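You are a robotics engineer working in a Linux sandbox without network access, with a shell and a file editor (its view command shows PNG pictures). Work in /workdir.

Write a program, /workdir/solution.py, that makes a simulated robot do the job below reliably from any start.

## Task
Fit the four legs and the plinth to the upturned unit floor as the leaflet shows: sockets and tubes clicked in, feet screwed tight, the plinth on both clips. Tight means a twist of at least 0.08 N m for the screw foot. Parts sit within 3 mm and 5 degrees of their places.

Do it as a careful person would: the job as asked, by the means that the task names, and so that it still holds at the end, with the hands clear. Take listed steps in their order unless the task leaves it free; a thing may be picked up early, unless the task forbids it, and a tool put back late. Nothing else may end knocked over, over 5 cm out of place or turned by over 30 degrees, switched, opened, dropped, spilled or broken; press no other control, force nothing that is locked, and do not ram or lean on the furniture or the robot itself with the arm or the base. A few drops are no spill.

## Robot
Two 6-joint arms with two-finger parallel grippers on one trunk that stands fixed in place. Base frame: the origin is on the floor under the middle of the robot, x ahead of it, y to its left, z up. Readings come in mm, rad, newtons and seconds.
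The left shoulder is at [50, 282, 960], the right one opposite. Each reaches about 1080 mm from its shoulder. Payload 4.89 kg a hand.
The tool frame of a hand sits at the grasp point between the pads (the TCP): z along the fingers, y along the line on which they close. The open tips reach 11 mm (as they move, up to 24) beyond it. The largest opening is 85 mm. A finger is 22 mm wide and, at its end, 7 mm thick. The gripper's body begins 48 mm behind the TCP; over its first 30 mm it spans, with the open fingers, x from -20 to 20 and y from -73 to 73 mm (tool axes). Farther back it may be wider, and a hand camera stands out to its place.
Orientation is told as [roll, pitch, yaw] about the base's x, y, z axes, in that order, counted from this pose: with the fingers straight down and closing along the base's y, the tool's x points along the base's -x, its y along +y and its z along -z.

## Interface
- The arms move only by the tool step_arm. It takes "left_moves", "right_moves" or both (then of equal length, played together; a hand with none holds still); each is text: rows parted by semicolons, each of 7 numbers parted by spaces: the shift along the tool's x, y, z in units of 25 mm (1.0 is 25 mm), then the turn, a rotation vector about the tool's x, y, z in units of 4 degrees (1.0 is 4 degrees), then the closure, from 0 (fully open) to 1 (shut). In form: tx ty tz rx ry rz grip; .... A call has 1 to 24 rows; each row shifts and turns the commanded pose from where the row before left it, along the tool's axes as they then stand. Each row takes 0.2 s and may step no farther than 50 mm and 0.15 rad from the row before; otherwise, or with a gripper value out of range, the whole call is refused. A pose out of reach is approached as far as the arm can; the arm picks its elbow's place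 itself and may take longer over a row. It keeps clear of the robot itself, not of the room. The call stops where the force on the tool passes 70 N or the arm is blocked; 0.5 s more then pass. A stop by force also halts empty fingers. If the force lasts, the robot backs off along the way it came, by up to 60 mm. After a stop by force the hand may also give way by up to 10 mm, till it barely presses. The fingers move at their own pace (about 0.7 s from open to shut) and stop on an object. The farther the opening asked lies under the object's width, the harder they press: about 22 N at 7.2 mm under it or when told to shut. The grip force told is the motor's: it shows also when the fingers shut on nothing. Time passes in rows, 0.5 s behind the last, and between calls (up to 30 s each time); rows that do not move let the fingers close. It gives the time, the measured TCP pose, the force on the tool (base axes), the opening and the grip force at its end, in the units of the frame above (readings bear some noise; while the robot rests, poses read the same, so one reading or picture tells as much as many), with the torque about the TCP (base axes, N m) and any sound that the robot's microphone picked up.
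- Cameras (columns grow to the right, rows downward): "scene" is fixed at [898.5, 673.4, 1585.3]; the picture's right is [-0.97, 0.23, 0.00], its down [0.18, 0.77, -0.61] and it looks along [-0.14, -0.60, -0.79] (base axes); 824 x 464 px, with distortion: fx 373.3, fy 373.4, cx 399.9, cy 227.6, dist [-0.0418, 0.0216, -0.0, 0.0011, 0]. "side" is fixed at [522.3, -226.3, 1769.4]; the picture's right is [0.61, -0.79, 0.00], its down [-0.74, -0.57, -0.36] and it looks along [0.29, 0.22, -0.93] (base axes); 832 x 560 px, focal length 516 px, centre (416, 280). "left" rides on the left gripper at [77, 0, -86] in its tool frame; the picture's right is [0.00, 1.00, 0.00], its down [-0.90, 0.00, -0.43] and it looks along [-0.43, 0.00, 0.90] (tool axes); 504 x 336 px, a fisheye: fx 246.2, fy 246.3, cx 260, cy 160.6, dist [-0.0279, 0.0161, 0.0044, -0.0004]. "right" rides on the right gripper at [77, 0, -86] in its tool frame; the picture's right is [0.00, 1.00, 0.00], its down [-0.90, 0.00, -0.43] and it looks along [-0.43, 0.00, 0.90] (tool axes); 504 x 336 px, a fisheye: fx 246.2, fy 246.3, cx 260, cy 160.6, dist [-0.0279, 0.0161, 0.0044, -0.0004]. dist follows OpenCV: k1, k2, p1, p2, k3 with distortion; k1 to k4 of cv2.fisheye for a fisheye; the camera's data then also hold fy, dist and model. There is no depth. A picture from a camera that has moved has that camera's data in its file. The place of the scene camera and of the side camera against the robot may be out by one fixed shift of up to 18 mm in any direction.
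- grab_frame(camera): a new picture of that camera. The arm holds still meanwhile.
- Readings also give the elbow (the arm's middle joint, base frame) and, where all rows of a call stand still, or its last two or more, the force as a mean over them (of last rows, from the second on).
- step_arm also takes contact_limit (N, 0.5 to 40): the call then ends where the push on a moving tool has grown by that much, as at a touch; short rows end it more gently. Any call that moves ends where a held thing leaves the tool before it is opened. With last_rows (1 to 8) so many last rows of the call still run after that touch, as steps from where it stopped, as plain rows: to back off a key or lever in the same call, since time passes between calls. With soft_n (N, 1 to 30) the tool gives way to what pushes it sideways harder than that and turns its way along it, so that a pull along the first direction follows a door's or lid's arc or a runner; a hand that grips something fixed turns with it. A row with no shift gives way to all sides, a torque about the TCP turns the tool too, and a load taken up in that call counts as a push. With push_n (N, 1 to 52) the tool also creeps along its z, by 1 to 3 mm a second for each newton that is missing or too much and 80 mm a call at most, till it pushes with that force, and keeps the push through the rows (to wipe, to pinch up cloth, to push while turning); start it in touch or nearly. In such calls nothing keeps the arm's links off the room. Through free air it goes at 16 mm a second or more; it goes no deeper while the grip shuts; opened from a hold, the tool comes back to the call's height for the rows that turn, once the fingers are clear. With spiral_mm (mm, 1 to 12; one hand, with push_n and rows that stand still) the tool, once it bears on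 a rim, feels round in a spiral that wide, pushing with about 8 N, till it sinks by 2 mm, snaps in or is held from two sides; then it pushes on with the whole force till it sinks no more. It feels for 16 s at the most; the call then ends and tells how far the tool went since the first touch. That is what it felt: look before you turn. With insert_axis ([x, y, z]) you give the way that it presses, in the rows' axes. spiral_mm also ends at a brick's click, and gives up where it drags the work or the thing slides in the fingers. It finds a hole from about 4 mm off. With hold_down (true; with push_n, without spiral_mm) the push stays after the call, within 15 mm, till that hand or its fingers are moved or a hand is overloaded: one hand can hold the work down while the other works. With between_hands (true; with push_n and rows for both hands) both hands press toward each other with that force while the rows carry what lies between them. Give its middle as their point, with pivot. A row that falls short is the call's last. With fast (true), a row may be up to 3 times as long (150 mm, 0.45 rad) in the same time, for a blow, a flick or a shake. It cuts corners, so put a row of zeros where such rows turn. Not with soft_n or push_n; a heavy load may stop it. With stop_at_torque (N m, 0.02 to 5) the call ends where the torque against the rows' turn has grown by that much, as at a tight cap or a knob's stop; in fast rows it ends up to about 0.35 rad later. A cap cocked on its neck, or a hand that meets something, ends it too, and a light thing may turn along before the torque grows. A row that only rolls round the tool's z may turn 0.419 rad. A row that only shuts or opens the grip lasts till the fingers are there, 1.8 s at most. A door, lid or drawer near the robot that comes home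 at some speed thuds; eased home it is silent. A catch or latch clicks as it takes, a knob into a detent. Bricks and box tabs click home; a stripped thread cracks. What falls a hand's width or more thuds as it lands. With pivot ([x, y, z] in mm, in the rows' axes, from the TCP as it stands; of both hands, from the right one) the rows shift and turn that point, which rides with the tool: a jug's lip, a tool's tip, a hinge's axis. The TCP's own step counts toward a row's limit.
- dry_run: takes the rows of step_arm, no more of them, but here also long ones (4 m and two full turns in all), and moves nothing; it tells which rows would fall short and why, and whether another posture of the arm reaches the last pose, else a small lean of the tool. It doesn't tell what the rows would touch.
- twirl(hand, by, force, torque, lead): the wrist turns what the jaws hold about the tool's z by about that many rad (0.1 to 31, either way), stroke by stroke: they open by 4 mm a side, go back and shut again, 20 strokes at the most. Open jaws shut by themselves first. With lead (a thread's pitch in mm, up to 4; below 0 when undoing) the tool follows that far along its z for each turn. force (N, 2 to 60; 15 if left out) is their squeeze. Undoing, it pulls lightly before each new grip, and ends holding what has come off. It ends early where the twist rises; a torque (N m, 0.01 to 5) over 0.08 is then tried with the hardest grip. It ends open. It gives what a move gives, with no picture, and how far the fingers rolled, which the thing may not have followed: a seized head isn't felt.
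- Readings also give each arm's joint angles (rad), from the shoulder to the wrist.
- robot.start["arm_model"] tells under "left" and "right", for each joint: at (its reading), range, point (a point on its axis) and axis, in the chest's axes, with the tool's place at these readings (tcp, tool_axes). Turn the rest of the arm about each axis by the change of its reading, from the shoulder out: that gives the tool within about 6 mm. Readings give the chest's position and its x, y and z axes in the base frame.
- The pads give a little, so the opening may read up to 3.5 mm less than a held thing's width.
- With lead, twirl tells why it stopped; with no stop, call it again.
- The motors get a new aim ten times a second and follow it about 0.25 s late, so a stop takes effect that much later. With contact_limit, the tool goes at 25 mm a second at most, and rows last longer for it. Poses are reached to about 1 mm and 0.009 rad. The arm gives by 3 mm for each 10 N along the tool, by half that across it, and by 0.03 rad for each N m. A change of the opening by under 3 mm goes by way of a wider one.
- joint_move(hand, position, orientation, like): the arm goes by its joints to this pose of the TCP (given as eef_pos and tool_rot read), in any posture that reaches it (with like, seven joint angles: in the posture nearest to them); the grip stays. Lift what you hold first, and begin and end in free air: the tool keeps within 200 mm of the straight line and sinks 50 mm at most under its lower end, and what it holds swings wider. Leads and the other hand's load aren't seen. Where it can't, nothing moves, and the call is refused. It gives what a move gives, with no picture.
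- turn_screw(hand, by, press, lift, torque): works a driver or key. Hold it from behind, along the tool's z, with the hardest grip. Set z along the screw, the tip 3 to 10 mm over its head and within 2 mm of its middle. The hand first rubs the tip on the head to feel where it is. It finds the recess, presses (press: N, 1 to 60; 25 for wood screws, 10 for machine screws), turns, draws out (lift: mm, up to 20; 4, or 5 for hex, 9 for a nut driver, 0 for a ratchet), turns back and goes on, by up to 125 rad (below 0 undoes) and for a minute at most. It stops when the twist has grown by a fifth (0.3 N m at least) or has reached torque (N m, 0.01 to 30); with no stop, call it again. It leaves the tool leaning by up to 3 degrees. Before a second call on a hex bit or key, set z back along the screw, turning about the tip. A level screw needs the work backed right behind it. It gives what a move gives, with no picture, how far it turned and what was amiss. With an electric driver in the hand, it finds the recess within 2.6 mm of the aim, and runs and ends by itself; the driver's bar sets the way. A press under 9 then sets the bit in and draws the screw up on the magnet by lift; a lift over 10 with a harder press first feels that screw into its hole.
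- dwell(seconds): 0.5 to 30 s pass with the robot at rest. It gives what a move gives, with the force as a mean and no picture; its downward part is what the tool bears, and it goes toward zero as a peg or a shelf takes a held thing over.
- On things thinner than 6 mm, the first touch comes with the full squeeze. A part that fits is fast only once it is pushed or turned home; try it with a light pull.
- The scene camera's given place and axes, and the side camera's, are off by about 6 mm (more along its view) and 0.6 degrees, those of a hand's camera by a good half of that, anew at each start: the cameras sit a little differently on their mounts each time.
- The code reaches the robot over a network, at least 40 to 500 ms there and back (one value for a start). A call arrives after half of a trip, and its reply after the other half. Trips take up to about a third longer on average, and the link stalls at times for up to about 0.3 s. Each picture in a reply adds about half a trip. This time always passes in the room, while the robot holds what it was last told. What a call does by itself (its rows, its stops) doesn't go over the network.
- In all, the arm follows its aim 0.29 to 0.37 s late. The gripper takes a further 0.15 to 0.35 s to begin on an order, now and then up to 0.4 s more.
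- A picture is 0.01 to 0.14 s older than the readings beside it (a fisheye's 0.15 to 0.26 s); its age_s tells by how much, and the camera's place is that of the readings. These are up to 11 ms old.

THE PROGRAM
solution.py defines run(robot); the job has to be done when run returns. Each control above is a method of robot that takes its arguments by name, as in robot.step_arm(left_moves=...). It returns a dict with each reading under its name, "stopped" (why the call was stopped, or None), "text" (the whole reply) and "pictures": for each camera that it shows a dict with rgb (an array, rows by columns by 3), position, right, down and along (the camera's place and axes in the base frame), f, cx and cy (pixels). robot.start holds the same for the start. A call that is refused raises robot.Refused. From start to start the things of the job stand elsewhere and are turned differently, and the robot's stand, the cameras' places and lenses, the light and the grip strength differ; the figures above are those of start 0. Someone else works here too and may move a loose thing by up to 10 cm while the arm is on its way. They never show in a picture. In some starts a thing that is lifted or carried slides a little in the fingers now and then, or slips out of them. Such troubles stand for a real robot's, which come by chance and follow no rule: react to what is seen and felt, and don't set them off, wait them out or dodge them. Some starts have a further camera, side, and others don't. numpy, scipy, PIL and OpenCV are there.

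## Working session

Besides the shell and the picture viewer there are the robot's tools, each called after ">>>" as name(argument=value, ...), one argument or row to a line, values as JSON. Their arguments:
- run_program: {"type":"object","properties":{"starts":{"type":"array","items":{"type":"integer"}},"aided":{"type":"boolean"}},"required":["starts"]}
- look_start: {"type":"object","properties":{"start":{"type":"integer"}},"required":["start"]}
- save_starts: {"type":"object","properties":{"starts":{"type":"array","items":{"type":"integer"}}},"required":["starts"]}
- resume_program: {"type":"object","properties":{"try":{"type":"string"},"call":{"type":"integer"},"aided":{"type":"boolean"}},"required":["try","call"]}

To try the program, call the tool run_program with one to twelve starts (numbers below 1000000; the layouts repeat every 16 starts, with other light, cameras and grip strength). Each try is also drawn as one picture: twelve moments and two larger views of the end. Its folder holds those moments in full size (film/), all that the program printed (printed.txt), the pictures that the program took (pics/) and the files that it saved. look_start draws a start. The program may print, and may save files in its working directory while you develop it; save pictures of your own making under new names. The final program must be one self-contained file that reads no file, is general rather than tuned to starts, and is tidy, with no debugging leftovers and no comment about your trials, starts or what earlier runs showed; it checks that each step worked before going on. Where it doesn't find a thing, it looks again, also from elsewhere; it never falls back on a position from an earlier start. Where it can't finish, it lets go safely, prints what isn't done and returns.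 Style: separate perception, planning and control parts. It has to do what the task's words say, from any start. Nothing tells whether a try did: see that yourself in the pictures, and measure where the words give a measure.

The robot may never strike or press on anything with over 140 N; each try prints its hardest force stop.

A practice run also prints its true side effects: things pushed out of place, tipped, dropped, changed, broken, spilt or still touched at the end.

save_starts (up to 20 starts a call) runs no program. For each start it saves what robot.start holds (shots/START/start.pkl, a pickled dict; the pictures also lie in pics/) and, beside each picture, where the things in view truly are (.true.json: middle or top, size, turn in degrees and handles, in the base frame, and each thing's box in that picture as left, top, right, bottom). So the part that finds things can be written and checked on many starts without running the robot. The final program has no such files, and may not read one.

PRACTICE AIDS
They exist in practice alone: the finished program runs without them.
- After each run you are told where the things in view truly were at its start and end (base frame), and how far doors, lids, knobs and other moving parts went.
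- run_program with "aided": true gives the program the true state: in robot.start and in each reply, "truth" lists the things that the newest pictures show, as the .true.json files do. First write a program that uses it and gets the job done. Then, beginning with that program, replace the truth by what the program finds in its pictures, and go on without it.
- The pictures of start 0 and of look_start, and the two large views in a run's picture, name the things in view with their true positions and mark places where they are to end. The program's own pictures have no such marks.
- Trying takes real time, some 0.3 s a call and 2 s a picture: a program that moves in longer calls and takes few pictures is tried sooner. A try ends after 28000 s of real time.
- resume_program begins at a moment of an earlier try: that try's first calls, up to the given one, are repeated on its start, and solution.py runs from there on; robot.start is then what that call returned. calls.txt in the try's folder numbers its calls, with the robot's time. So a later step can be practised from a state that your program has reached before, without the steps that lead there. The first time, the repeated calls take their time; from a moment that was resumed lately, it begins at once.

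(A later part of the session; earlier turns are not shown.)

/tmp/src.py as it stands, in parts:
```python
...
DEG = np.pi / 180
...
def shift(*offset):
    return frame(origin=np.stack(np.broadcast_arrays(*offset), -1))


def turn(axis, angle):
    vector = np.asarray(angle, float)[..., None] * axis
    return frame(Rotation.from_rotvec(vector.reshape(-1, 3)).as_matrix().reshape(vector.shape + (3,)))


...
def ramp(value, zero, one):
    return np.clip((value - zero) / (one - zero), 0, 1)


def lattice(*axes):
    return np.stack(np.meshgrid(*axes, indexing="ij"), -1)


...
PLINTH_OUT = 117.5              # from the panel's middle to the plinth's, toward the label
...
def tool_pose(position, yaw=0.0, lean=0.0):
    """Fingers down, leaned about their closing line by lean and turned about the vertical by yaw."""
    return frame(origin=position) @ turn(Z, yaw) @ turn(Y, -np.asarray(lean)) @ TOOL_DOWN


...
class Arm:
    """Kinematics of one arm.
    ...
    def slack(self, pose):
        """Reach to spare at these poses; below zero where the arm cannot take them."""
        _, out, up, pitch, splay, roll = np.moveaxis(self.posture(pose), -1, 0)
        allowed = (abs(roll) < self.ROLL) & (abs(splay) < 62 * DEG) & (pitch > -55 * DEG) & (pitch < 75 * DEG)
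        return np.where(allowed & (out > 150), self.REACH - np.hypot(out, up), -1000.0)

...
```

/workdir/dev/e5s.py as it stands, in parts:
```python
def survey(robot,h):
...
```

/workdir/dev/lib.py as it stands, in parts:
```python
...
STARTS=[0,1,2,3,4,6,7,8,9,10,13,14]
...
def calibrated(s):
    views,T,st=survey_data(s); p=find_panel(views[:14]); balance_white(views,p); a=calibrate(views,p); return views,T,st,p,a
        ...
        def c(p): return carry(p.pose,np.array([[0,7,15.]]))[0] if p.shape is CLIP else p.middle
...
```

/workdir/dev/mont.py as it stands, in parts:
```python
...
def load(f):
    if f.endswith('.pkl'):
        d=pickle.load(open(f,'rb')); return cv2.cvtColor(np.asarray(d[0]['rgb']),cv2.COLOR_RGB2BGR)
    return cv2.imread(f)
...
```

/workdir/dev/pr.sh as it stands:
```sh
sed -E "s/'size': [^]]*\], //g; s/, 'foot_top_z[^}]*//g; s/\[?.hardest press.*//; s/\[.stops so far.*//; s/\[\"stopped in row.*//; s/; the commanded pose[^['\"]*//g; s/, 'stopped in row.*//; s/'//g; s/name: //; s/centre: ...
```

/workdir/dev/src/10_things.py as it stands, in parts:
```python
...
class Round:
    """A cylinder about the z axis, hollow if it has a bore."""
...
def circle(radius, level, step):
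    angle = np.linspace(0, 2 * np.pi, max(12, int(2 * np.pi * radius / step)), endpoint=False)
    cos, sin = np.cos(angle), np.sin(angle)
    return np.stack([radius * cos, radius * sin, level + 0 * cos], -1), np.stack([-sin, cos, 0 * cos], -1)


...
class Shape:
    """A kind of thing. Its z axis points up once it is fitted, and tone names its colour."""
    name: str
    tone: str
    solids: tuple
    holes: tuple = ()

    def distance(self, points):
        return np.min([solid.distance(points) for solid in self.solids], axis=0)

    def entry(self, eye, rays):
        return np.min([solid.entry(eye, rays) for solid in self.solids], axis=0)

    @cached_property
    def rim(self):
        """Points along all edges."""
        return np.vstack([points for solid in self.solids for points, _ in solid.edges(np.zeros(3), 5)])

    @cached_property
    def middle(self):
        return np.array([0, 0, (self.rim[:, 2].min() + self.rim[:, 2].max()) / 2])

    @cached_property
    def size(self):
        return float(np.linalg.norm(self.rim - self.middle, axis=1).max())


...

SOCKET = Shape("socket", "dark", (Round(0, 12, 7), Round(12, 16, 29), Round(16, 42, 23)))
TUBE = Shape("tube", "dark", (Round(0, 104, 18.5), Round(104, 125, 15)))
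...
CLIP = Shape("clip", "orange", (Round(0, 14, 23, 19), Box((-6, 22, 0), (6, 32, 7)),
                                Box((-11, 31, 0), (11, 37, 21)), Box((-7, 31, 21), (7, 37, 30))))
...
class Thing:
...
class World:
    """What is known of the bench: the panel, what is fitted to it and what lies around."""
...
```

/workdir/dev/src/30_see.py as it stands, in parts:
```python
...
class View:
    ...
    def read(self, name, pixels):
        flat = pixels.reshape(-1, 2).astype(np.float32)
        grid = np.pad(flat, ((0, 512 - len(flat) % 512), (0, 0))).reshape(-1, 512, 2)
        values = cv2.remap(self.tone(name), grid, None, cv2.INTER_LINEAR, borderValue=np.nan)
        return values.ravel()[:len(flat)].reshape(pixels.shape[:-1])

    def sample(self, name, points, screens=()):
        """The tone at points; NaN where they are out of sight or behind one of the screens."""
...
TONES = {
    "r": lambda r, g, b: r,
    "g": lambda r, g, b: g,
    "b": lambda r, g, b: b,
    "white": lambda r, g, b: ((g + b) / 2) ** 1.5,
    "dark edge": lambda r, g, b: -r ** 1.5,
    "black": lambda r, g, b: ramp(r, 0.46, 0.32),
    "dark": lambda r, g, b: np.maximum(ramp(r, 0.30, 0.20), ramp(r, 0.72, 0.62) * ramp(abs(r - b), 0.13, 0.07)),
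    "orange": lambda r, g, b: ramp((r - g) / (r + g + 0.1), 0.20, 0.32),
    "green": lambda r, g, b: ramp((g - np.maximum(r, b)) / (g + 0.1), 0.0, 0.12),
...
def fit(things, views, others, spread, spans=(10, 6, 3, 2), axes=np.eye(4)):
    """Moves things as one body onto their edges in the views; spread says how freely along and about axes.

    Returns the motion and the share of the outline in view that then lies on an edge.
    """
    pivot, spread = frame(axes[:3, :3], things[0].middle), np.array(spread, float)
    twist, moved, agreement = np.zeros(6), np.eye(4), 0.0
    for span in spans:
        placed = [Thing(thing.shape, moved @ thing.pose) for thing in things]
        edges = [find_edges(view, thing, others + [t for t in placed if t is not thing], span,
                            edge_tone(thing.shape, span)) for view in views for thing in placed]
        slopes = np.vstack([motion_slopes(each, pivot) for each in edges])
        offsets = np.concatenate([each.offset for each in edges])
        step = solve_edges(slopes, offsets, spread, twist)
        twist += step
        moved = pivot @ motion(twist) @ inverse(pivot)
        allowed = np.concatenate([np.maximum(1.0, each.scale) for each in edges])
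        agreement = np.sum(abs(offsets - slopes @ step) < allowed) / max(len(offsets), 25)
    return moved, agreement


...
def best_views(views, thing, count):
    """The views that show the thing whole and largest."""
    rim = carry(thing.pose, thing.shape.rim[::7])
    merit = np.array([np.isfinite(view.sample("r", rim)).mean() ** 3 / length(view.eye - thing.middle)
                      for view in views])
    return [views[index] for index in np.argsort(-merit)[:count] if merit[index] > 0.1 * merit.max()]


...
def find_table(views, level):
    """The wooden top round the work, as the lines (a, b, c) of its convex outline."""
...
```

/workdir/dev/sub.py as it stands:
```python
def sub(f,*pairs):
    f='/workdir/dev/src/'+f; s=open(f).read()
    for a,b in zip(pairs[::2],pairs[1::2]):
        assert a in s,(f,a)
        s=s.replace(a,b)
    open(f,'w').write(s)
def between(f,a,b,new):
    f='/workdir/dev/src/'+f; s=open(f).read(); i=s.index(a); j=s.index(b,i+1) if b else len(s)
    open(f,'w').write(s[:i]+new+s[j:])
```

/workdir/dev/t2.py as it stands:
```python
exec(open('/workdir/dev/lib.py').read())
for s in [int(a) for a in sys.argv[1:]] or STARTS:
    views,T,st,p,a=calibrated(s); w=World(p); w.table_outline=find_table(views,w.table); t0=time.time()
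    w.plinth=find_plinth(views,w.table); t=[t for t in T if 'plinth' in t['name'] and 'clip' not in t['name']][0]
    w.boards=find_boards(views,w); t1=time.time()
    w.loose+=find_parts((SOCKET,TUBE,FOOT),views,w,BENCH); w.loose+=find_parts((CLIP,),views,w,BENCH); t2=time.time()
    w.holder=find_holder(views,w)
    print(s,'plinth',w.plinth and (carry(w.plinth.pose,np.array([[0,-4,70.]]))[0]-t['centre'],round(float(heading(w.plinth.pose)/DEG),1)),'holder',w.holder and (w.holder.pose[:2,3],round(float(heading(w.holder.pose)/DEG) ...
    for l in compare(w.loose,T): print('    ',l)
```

View /workdir/pics/m.png

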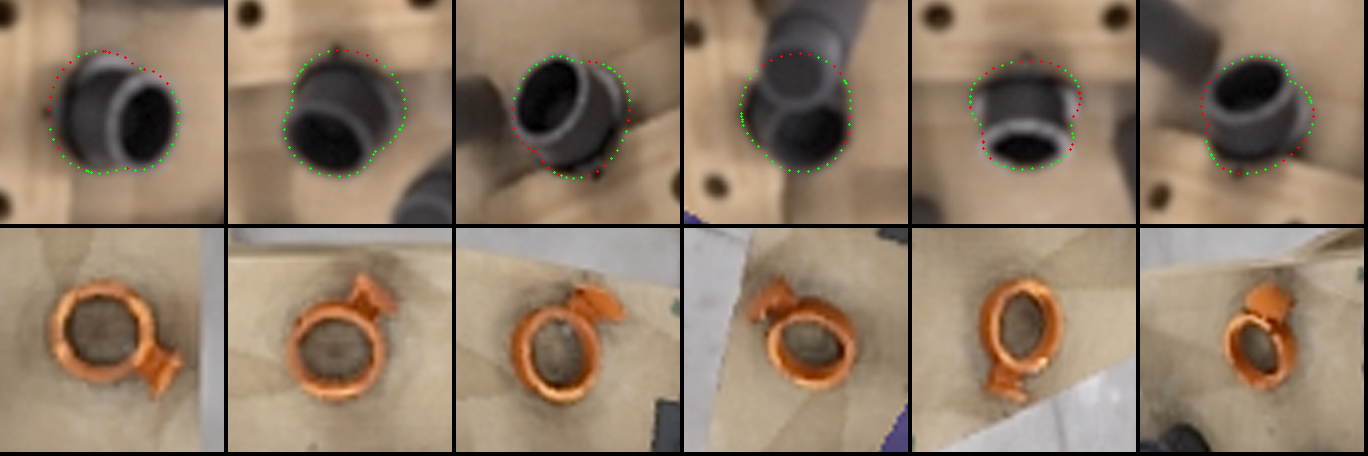

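```bash
cd /workdir; cat > /tmp/a.py <<'E'
exec(open('/workdir/dev/sub.py').read())
sub('10_things.py','''    holes: tuple = ()
''','''    holes: tuple = ()
    marks: tuple = ()           # flat shapes of another tone on its faces
''','''SOCKET = Shape("socket", "dark", (Round(0, 12, 7), Round(12, 16, 29), Round(16, 42, 23)))''',
'''MOUTH = Shape("mouth", "deep", (Round(41.9, 42, 19),))
SOCKET = Shape("socket", "dark", (Round(0, 12, 7), Round(12, 16, 29), Round(16, 42, 23)), marks=(MOUTH,))''')
sub('30_see.py','''    "black": lambda''','''    "deep": lambda r, g, b: ramp(r + g + b, 1.0, 0.2),
    "deep edge": lambda r, g, b: -np.minimum(r + g + b, 1.3) / 2,
    "black": lambda''','''placed = [Thing(thing.shape, moved @ thing.pose) for thing in things]''','''placed = [Thing(shape, moved @ thing.pose) for thing in things for shape in (thing.shape, *thing.shape.marks)]''')
E
python /tmp/a.py; cat > /tmp/a.py <<'E'
exec(open('/workdir/dev/lib.py').read())
for s in STARTS:
    views,T,st,p,a=calibrated(s); w=World(p); w.table_outline=find_table(views,w.table)
    f1=lambda r,g,b:(r-g)/(r+g+.1); f2=lambda r,g,b:(r-b)/(r+b+.1)
    TONES['f1']=f1;TONES['f2']=f2
    o=[];wd=[]
    for t in T:
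        if 'clip' in t['name']:
            a=t['yaw']*DEG; c=np.array(t['centre'])-7*np.array([-np.sin(a),np.cos(a),0]); c[2]=720
            th=Thing(CLIP,shift(*c))
            for v in best_views(views,th,6):
                o.append([v.sample(k,c+circle(21,10,5)[0]) for k in('f1','f2')]); wd.append([v.sample(k,c+circle(55,0,5)[0]) for k in('f1','f2')])
    o=np.hstack(o);wd=np.hstack(wd)
    print(s,'clip',100*np.nanpercentile(o,(10,30,60),axis=1).T.ravel(),'wood',100*np.nanpercentile(wd,(20,50,80),axis=1).T.ravel())
E
python /tmp/a.py
```

```text
0 clip [25.7 28.3 32.  44.9 50.8 57.4] wood [ 5.7  8.4 10.  14.3 20.8 25.1]
1 clip [27.6 30.3 32.7 48.  53.1 56.6] wood [ 7.   8.4  9.4 16.6 20.8 23.7]
2 clip [26.7 29.5 32.3 44.7 50.1 55.3] wood [ 5.7  7.8  8.6 13.  18.9 21.2]
3 clip [27.1 30.2 32.9 47.1 51.9 56.6] wood [ 7.5  8.8 10.1 16.9 21.6 24.2]
4 clip [23.  27.2 30.7 37.8 48.  55.2] wood [ 1.2  6.8  8.7  3.4 16.6 21.9]
6 clip [27.8 30.4 33.8 48.4 53.8 59.2] wood [ 6.   8.1  9.  12.1 18.1 21.3]
7 clip [27.3 29.  31.4 47.9 51.1 54.7] wood [ 7.7  9.  10.1 18.  22.5 24.8]
8 clip [26.6 28.9 31.9 46.9 51.4 56.6] wood [ 6.6  8.2  9.6 15.8 20.6 23.2]
9 clip [25.6 28.3 31.5 45.7 50.2 56.1] wood [ 5.6  7.2  7.8 13.4 18.9 20.5]
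10 clip [23.1 26.2 30.2 43.3 47.4 54.7] wood [ 5.7  7.   7.9 14.  17.9 20.1]
13 clip [ 8.2 29.6 32.2 21.5 51.1 55.9] wood [ 8.   9.5 10.4 19.2 24.2 26. ]
14 clip [25.7 27.8 30.2 44.1 48.  52.4] wood [ 5.3  6.9  8.3 11.8 16.1 20.4]
```

```bash
cd /workdir; sed -i 's/(r + g + 0.1), 0.20, 0.32)/(r + g + 0.1), 0.15, 0.26)/' dev/src/30_see.py;  (python dev/t2.py 0 1 2 3 4 6 > /tmp/o1 2>&1 & python dev/t2.py 7 8 9 10 13 14 > /tmp/o2 2>&1; wait); cat /tmp/o1 /tmp/o2 | cut -c1-130 | sed 's/array//g; s/plinth.*) / /'; python - <<'E'
import pickle
log,T,st=pickle.load(open('/workdir/runs/010_start1/survey.pkl','rb'))
print(st.keys()); print([t for t in T if t and ('plinth' in t['name'])][:3])
E
tail -5 runs/008_start1/printed.txt | cut -c1-600; sed -n 1,60p dev/e6lib.py
```

```text
0  2 3 12 0s
     clip [919, -269, 735] T0 e[-0.8 -0.9  1.5] dt3 dy-4 m0.77
1  2 3 10 0s
2  1 2 12 0s
3  2 3 11 0s
4  2 2 10 0s
6  2 2 8 0s
     tube [771, 190, 782] T0 e[-0.9 -1.2 -0.7] dt2 dy0 m0.59
7  2 3 9 0s
8  2 2 11 0s
9  1 2 12 0s
10  2 2 10 0s
13  2 2 8 0s
     tube [585, 179, 783] T4 e[ 1.3 -0.2 -1.1] dt1 dy0 m0.55
14  2 2 10 0s
dict_keys(['stopped', 'text', 't', 'left_eef_pos', 'left_tool_rot', 'left_wrist_force', 'left_moment', 'left_width', 'left_grip_force', 'left_joint angles', 'left_elbow', 'right_eef_pos', 'right_tool_rot', 'right_wrist_force', 'right_moment', 'right_width', 'right_grip_force', 'right_joint angles', 'right_elbow', 'chest position', 'chest axes', 'truth', 'arm_model'])
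[{'name': 'plinth clip', 'centre': [787.0, -220.0, 735.0], 'size': [46.0, 60.0, 30.0], 'yaw': 97.0, 'tilt': 0, 'foot_top_z': [720.0, 750.0]}, {'name': 'plinth clip', 'centre': [824.0, -318.0, 735.0], 'size': [46.0, 60.0, 30.0], 'yaw': -77.0, 'tilt': 0, 'foot_top_z': [720.0, 750.0]}, {'name': 'sage plinth', 'centre': [710.0, -401.0, 796.0], 'size': [300.0, 24.0, 140.0], 'yaw': -180.0, 'tilt': 0, 'foot_top_z': [726.0, 866.0]}]
t208 r [828.2, -0.8, 865.8] [0.0, 0.0, 1.571] F [0.2, 0.7, 0.1] M [0.0, -0.04, 0.0] w 43.0 gf 0.1  ['hardest press of base, trunk or arm so far: 66 N', 'stops so far: 2'] {'hardest press of base, trunk or arm so far': '66 N', 'stops so far': 2}
t210 r [827.8, -1.5, 997.2] [-0.004, -0.002, 1.571] F [-0.8, -0.2, 0.7] M [0.03, -0.03, 0.01] w 43.0 gf 0.1  ['hardest press of base, trunk or arm so far: 66 N', 'stops so far: 2'] {'hardest press of base, trunk or arm so far': '66 N', 'stops so far': 2}
{'name': 'plinth clip', 'centre': [760.0, -223.0, 740.0], 'size': [46.0, 60.0, 30.0], 'yaw': -29.0, 'tilt': 90, 'foot_top_z': [709.0, 771.0]}
{'name': 'plinth clip', 'centre': [760.0, -223.0, 740.0], 'size': [46.0, 60.0, 30.0], 'yaw': -29.0, 'tilt': 90, 'foot_top_z': [709.0, 771.0]}
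{'name': 'plinth clip', 'centre': [760.0, -223.0, 740.0], 'size': [46.0, 60.0, 30.0], 'yaw': -29.0, 'tilt': 90, 'foot_top_z': [709.0, 771.0]}
def mv(h,hd,p,R=None,**k):
    h.quiet=1; h.go(hd,p,R,**k); h.quiet=0
def grab(h,hd,P,R,g,safe=960,z0=6):
    P=np.array(P,float); T=P-R[:,2]*z0
    p=h.pose(hd)[0]; mv(h,hd,[p[0],p[1],safe]); mv(h,hd,[T[0],T[1],safe],R,g=g)
    mv(h,hd,T+[0,0,50],R); h.go2(hd,T,R); h.setgrip(hd,1); mv(h,hd,[T[0],T[1],safe])
def over(h,hd,P,R,safe=960,z0=6):
    T=np.array(P,float)-R[:,2]*z0
    mv(h,hd,[T[0],T[1],safe],R); mv(h,hd,T+[0,0,10],R); h.go2(hd,T,R)
def push(h,hd,f=25,sp=4):
    R=h.pose(hd)[1]
    h.send(hd,[[0]*6+[1]]*2,push_n=f,spiral_mm=sp,insert_axis=[round(float(v),3) for v in R.T@[0,0,-1]])
def away(h,hd,g,safe=1000):
    h.setgrip(hd,g); p=h.pose(hd)[0]; mv(h,hd,[p[0],p[1],safe])
```

```bash
cd /workdir; cat > /tmp/a.py <<'E'
exec(open('/workdir/dev/lib.py').read())
for s in STARTS:
    log,T,st=pickle.load(open(f'/workdir/runs/010_start{s}/survey.pkl','rb'))
    arms=[Arm(n,st) for n in ('left','right')]
    t=[t for t in T if t and 'panel' in t['name']][0]; P=shift(*t['centre'][:2],740)@turn(Z,t['yaw']*DEG)
    t=[t for t in T if t and 'sage' in t['name']][0]; Q=shift(*t['centre'][:2],726)@turn(Z,t['yaw']*DEG)@shift(0,4,0)
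    def best(P,arm,off,leanmax=50,src=True):
        g=lattice([-off,0,off],[0,np.pi],np.arange(-leanmax,leanmax+1,5)*DEG).reshape(-1,3)
        G=shift(g[:,0],0,122)@tool_pose([0,0,0],g[:,1],g[:,2])@shift(0,0,-8)
        sl=np.minimum(arm.slack(P@shift(0,PLINTH_OUT,0)@G),arm.slack(P@shift(0,PLINTH_OUT,32)@G))
        if src: sl=np.minimum(sl,np.minimum(arm.slack(Q@G),arm.slack(shift(0,0,60)@Q@G)))
        i=sl.argmax(); return f'{sl[i]:.0f}@{g[i,2]/DEG:.0f}'
    a=arms[1]
    print(s,P[:2,3],'R',best(P,a,0,30),best(P,a,0),best(P,a,25),best(P,a,50),'| -25mm',best(shift(-25,0,0)@P,a,25),'| -15deg',best(P@turn(Z,-15*DEG),a,25),'| both',best(shift(-20,-20,0)@P@turn(Z,-15*DEG),a,25),'| L',best(P,arms[0],25,src=False),'srcR',best(Q@shift(0,-PLINTH_OUT,0),a,0),best(Q@shift(0,-PLINTH_OUT,0),a,100))
E
python /tmp/a.py; grep -n -i "plinth\|pl_" runs/008_start1/printed.txt runs/008_start9/printed.txt | head -8 | cut -c1-200
```

```text
0 [835.  85.] R -39@30 -3@50 8@50 19@50 | -25mm 32@50 | -15deg 65@50 | both 91@50 | L -12@50 srcR 331@50 434@50
1 [710.   0.] R 89@-30 119@-50 126@-50 132@-50 | -25mm 150@-50 | -15deg 187@-50 | both 212@-50 | L 126@50 srcR 439@-50 546@-50
2 [823.  24.] R -25@30 3@50 10@50 16@50 | -25mm 34@50 | -15deg 70@50 | both 95@50 | L 20@50 srcR 332@50 434@50
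3 [714. -29.] R 89@-30 115@-50 120@-50 124@-50 | -25mm 144@-50 | -15deg 183@-50 | both 207@-50 | L 122@50 srcR 439@-50 546@-50
4 [817. 153.] R -74@30 -41@50 -31@50 -22@50 | -25mm -8@50 | -15deg 26@50 | both 53@50 | L 45@50 srcR 311@50 409@50
6 [810.   0.] R -5@-30 22@50 28@-50 33@-50 | -25mm 52@-50 | -15deg 89@-50 | both 113@-50 | L 28@50 srcR 336@50 439@-50
7 [760.   0.] R 42@-30 70@-50 77@-50 82@-50 | -25mm 101@-50 | -15deg 138@-50 | both 163@-50 | L 77@50 srcR 387@-50 492@-50
8 [818. -28.] R -20@30 -2@50 1@50 2@50 | -25mm 25@50 | -15deg 64@50 | both 87@50 | L 38@50 srcR 336@-50 440@-50
9 [645. -73.] R -107@-30 -88@-50 -85@-50 -83@-50 | -25mm -85@-50 | -15deg -85@-50 | both -85@-50 | L 377@50 srcR -88@-50 -81@-50
10 [810.  50.] R -22@30 8@50 15@50 22@50 | -25mm 39@50 | -15deg 75@50 | both 100@50 | L 38@50 srcR 332@50 434@50
13 [760. 100.] R 3@30 37@50 46@50 55@50 | -25mm 70@50 | -15deg 105@50 | both 131@50 | L 94@50 srcR 373@50 474@50
14 [725.  17.] R 277@-30 324@-50 346@-50 368@-50 | -25mm 368@-50 | -15deg 337@-50 | both 366@-50 | L 205@-50 srcR 387@-50 492@-50
runs/008_start1/printed.txt:20:{'name': 'plinth clip', 'centre': [787.0, -220.0, 735.0], 'size': [46.0, 60.0, 30.0], 'yaw': 97.0, 'tilt': 0, 'foot_top_z': [720.0, 750.0]}
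runs/008_start1/printed.txt:31:{'name': 'plinth clip', 'centre': [760.0, -223.0, 740.0], 'size': [46.0, 60.0, 30.0], 'yaw': -29.0, 'tilt': 90, 'foot_top_z': [709.0, 771.0]}
runs/008_start1/printed.txt:33:{'name': 'plinth clip', 'centre': [760.0, -223.0, 740.0], 'size': [46.0, 60.0, 30.0], 'yaw': -29.0, 'tilt': 90, 'foot_top_z': [709.0, 771.0]}
runs/008_start1/printed.txt:34:{'name': 'plinth clip', 'centre': [824.0, -318.0, 735.0], 'size': [46.0, 60.0, 30.0], 'yaw': -77.0, 'tilt': 0, 'foot_top_z': [720.0, 750.0]}
runs/008_start1/printed.txt:50:{'name': 'plinth clip', 'centre': [760.0, -223.0, 740.0], 'size': [46.0, 60.0, 30.0], 'yaw': -29.0, 'tilt': 90, 'foot_top_z': [709.0, 771.0]}
runs/008_start1/printed.txt:55:{'name': 'plinth clip', 'centre': [760.0, -223.0, 740.0], 'size': [46.0, 60.0, 30.0], 'yaw': -29.0, 'tilt': 90, 'foot_top_z': [709.0, 771.0]}
runs/008_start1/printed.txt:64:{'name': 'plinth clip', 'centre': [760.0, -223.0, 740.0], 'size': [46.0, 60.0, 30.0], 'yaw': -29.0, 'tilt': 90, 'foot_top_z': [709.0, 771.0]}
runs/008_start1/printed.txt:69:{'name': 'plinth clip', 'centre': [760.0, -223.0, 740.0], 'size': [46.0, 60.0, 30.0], 'yaw': -29.0, 'tilt': 90, 'foot_top_z': [709.0, 771.0]}
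```

```bash
cd /workdir; cat dev/e5s.py | head -60; for d in 005_start1 006_start1; do echo $d; bash dev/pr.sh runs/$d/printed.txt 150 | tail -32; done
```

```text
def survey(robot,h):
    h.quiet=1
    l,r=h.pose('left')[0],h.pose('right')[0]
    h.both(([l[0],l[1],1100],Dn),([r[0],r[1],1100],Dn))
    V=[(400,230,0,0),(620,230,0,0),(860,230,0,12),(820,430,-60,0),(560,430,-90,0)]
    for k,(x,y,yaw,t) in enumerate(V):
        h.both(([x,y,1100],lean(yaw,t)),([x,-y,1100],lean(-yaw,t)))
        h.pic('left',f'L{k}'); h.pic('right',f'R{k}')
    c=np.array(h.truth('panel')[0]['centre'])
    for hd,sg in (('left',1),('right',-1)):
        for k,(yaw,t,az,z) in enumerate([(-90,0,0,1050),(-170,15,-20,1060),(-60,30,-30,1040),(70,10,-20,1060)]):
            R=lean(sg*yaw,t,sg*az); a=R@CAMR[:,2]; d=a-0.15*(R@CAMR[:,1]); cam=R@CAMP
            p=c-d*((z+cam[2]-740)/-d[2])-cam; p[2]=z
            S=np.array([60,sg*420]); W=(p-242*R[:,2])[:2]-S; n=np.linalg.norm(W)
            if n>820: p[:2]-=W/n*(n-820)
            h.go(hd,p,R); h.pic(hd,f'{hd[0].upper()}{k+5}')
        h.go(hd,[560,sg*430,1100],Dn)
    pickle.dump(robot.grab_frame(camera='side')['truth']+[None]+robot.start['truth'],open('truth.pkl','wb'))
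005_start1
t96 l [637.9,94.4,842.1] [0.004,-0.004,0] F [0.2,2.6,15.8] M [0.03,0.18,-0.01] w 36.7    
t97 l [638.2,94.4,842.1] [0.004,-0.002,0] F [-3.7,1.2,19.4] M [0.08,0.17,0.03] w 36.7    
t98 l [638.3,94.4,842] [0.002,-0.002,0] F [-3.9,2.8,21.8] M [0.06,0.19,0] w 36.7    
t99 l [638.4,94.4,841.9] [0.004,-0.004,0] F [-5.8,2.5,23.9] M [0.07,0.21,-0.01] w 36.7    
t100 l [638.5,94.4,841.8] [0.004,-0.007,0] F [-7,2.6,28] M [0.13,0.14,0.05] w 36.7    
t101 l [638.6,94.2,841.3] [0.005,-0.01,0] F [-4.4,3.7,29] M [0.15,0.05,-0.02] w 36.7    
t102 l [638.8,94.1,839.2] [0.005,-0.01,-0.002] F [-4.6,5.5,28.1] M [0.19,0.06,-0.04] w 36.7    
t104 l [638.5,94.4,839.2] [0.003,-0.012,-0.002] F [-1.5,0.5,-0.3] M [-0.01,0.01,-0.01] w 72.5    
{leg tube,[638,95,808],yaw: -43,tilt: 0}
{screw foot,[572,-221,741],yaw: 37,tilt: 0}
t120 r [573.2,-221.2,767] [0.002,-0.002,0] F [0,-0.4,-0.6] M [0,0,-0.04] w 55.1    
foot
t129 r [638.1,95.4,907.1] [0,-0.003,0] F [0.6,0.1,0.8] M [-0.07,0,-0.02] w 55.1  the force on the tool changed by as much as was askeds line,as far al
{screw foot,[638,95,881],yaw: 36,tilt: 0}
t159 r [637.5,95.7,903.7] [0.005,-0.004,0.009] F [-0.6,0.4,0.4] M [0,0.02,-0.02] w 69.0   [fingers rolled: 6.283,strokes: 4] {fingers rolled: 6.283,st
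{screw foot,[638,95,877],yaw: 37,tilt: 0}
{leg tube,[638,95,808],yaw: -43,tilt: 0}
t190 r [637.4,95.8,900.3] [0.014,-0.008,0.018] F [-0.6,0.3,-1.2] M [-0.02,0,0] w 69.0   [fingers rolled: 6.283,strokes: 4] {fingers rolled: 6.283,stro
{screw foot,[638,96,873],yaw: 38,tilt: 0}
{leg tube,[638,95,808],yaw: -43,tilt: 0}
t222 r [637.9,94.7,897.7] [0.016,-0.004,0.012] F [-0.5,-0.3,-0.6] M [-0.02,-0.04,-0.02] w 69.0   [fingers rolled: 6.283,strokes: 4] {fingers rolled: 6
{screw foot,[638,95,869],yaw: 37,tilt: 0}
{leg tube,[638,95,808],yaw: -53,tilt: 0}
t255 r [638,93.9,899.1] [0.023,-0.012,0.016] F [0.7,-0.1,0.2] M [0,0.01,0.01] w 69.0   [fingers rolled: 6.283,strokes: 4] {fingers rolled: 6.283,strok
{screw foot,[637,94,870],yaw: 38,tilt: 1}
{leg tube,[637,95,808],yaw: -48,tilt: 1}
t290 r [636.7,92,900.1] [0.031,-0.021,0.028] F [-0.7,0.9,-0.4] M [-0.02,0.04,0.02] w 69.0   [fingers rolled: 6.283,strokes: 4] {fingers rolled: 6.283,
{screw foot,[636,93,870],yaw: 39,tilt: 1}
{leg tube,[637,94,808],yaw: -46,tilt: 1}
t324 r [636.1,90.1,901.6] [0.045,-0.023,0.035] F [-1.2,0.6,-0.3] M [-0.02,-0.01,0.02] w 69.3   [fingers rolled: 6.283,strokes: 4] {fingers rolled: 6.2
{screw foot,[634,91,870],yaw: 40,tilt: 2}
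{leg tube,[636,93,809],yaw: -45,tilt: 2}
006_start1
dict_keys([stopped,text,t,left_eef_pos,left_tool_rot,left_wrist_force,left_mean force,left_moment,left_width,left_grip_force,left_joint angles,left_el
t191 r [637.3,95.9,900.2] [0.014,-0.009,0.018] F [-0.7,0.1,0.2] M [0.01,0.04,0.01] w 68.7    
t195 r [638.2,94.5,895.3] [0.004,0.002,-0.004] F [0.1,-0.1,1.9] M [-0.03,0.01,0.01] w 55.1    
t196 r [638.1,94.5,894.9] [0.002,0.003,-0.525] F [0.1,0.4,1.4] M [-0.01,0,0.02] w 55.1    
t198 r [638,94.4,894.6] [0.002,0.003,-1.049] F [-0.4,-0.6,3.3] M [0.05,0.04,-0.01] w 55.1    
t200 r [637.9,94.5,894.1] [0,0.005,-1.571] F [-0.8,-0.5,4.3] M [-0.02,0.04,0.01] w 55.1    
t201 r [637.8,94.7,893.8] [0,0.005,-2.094] F [-0.6,-0.3,4.4] M [-0.02,0.06,-0.01] w 55.1    
{leg tube,[638,95,808],yaw: -43,tilt: 0}
t203 r [638.2,93.9,893.8] [-0.007,0.006,-2.511] F [0,0.1,4.4] M [0.11,0.02,-0.01] w 55.1   [right hand out of reach,approached as far as the arm can: 
t204 r [638.4,93.9,893.8] [-0.007,0.004,-2.511] F [-0.4,1,4.3] M [0.1,0.04,0] w 55.1   [right hand out of reach,approached as far as the arm can: row 
t206 r [638.3,94,893.8] [-0.007,0.006,-2.511] F [-0.1,-0.1,0.1] M [0.03,-0.05,-0.03] w 68.9    
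t209 r [638.8,92.8,891.8] [-0.002,-0.009,2.517] F [0,-0.8,-0.5] M [-0.03,0.02,-0.03] w 68.9    
t211 r [638.9,93.1,892.1] [-0.002,-0.009,2.517] F [0.7,0.8,3] M [-0.04,0.03,0.03] w 55.5    
t212 r [638.5,93,891.8] [0.002,-0.01,1.991] F [-0.6,0.3,2.2] M [-0.01,0.09,0.02] w 55.5    
t214 r [638,93.1,891.6] [0.007,-0.01,1.468] F [-0.8,-0.5,2.4] M [0.03,0.1,0.04] w 55.5    
{leg tube,[638,95,808],yaw: -43,tilt: 0}
t216 r [638.4,93.4,891.3] [0.014,-0.003,0.941] F [-2.1,2.4,2.4] M [0.09,0.01,0.04] w 55.5    
t218 r [638.1,93.7,890.8] [0.014,-0.002,0.422] F [-3,2.4,4.7] M [0.21,0.15,0.03] w 55.5    
t219 r [638.4,93.8,890.5] [0.014,0.005,-0.105] F [-1.5,1.7,4.3] M [0.09,0.04,0] w 55.5    
t221 r [638.6,93.6,890.3] [0.012,0.012,-0.632] F [-0.2,2.9,3.2] M [0.12,-0.15,0.04] w 55.5    
{leg tube,[639,94,808],yaw: -43,tilt: 1}
t223 r [639.2,93.3,890.1] [0.004,0.016,-1.148] F [-1.4,2.1,4] M [0.07,-0.11,0.11] w 55.5    
t225 r [639.1,93.1,890.2] [-0.002,0.012,-1.669] F [0.4,0.4,5.2] M [0.01,-0.04,0.11] w 55.5    
[{leg socket,[638,95,749],yaw: 81,tilt: 1},{name: leg tube,centre: [639,94,808],yaw: -65,tilt: 1},{name: screw foot,centre: [639,92,870],yaw: 14,tilt:
t226 r [639.1,93.1,890.1] [-0.002,0.012,-1.669] F [-0.3,0.3,-0.6] M [0.01,0.02,-0.06] w 69.1    
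t243 r [637.2,94.7,894.5] [-0.002,-0.005,-0.169] F [0.3,0,0.2] M [0.02,0.04,0.05] w 69.1  the twist at the wrist rose to the torque asked for [fingers
```

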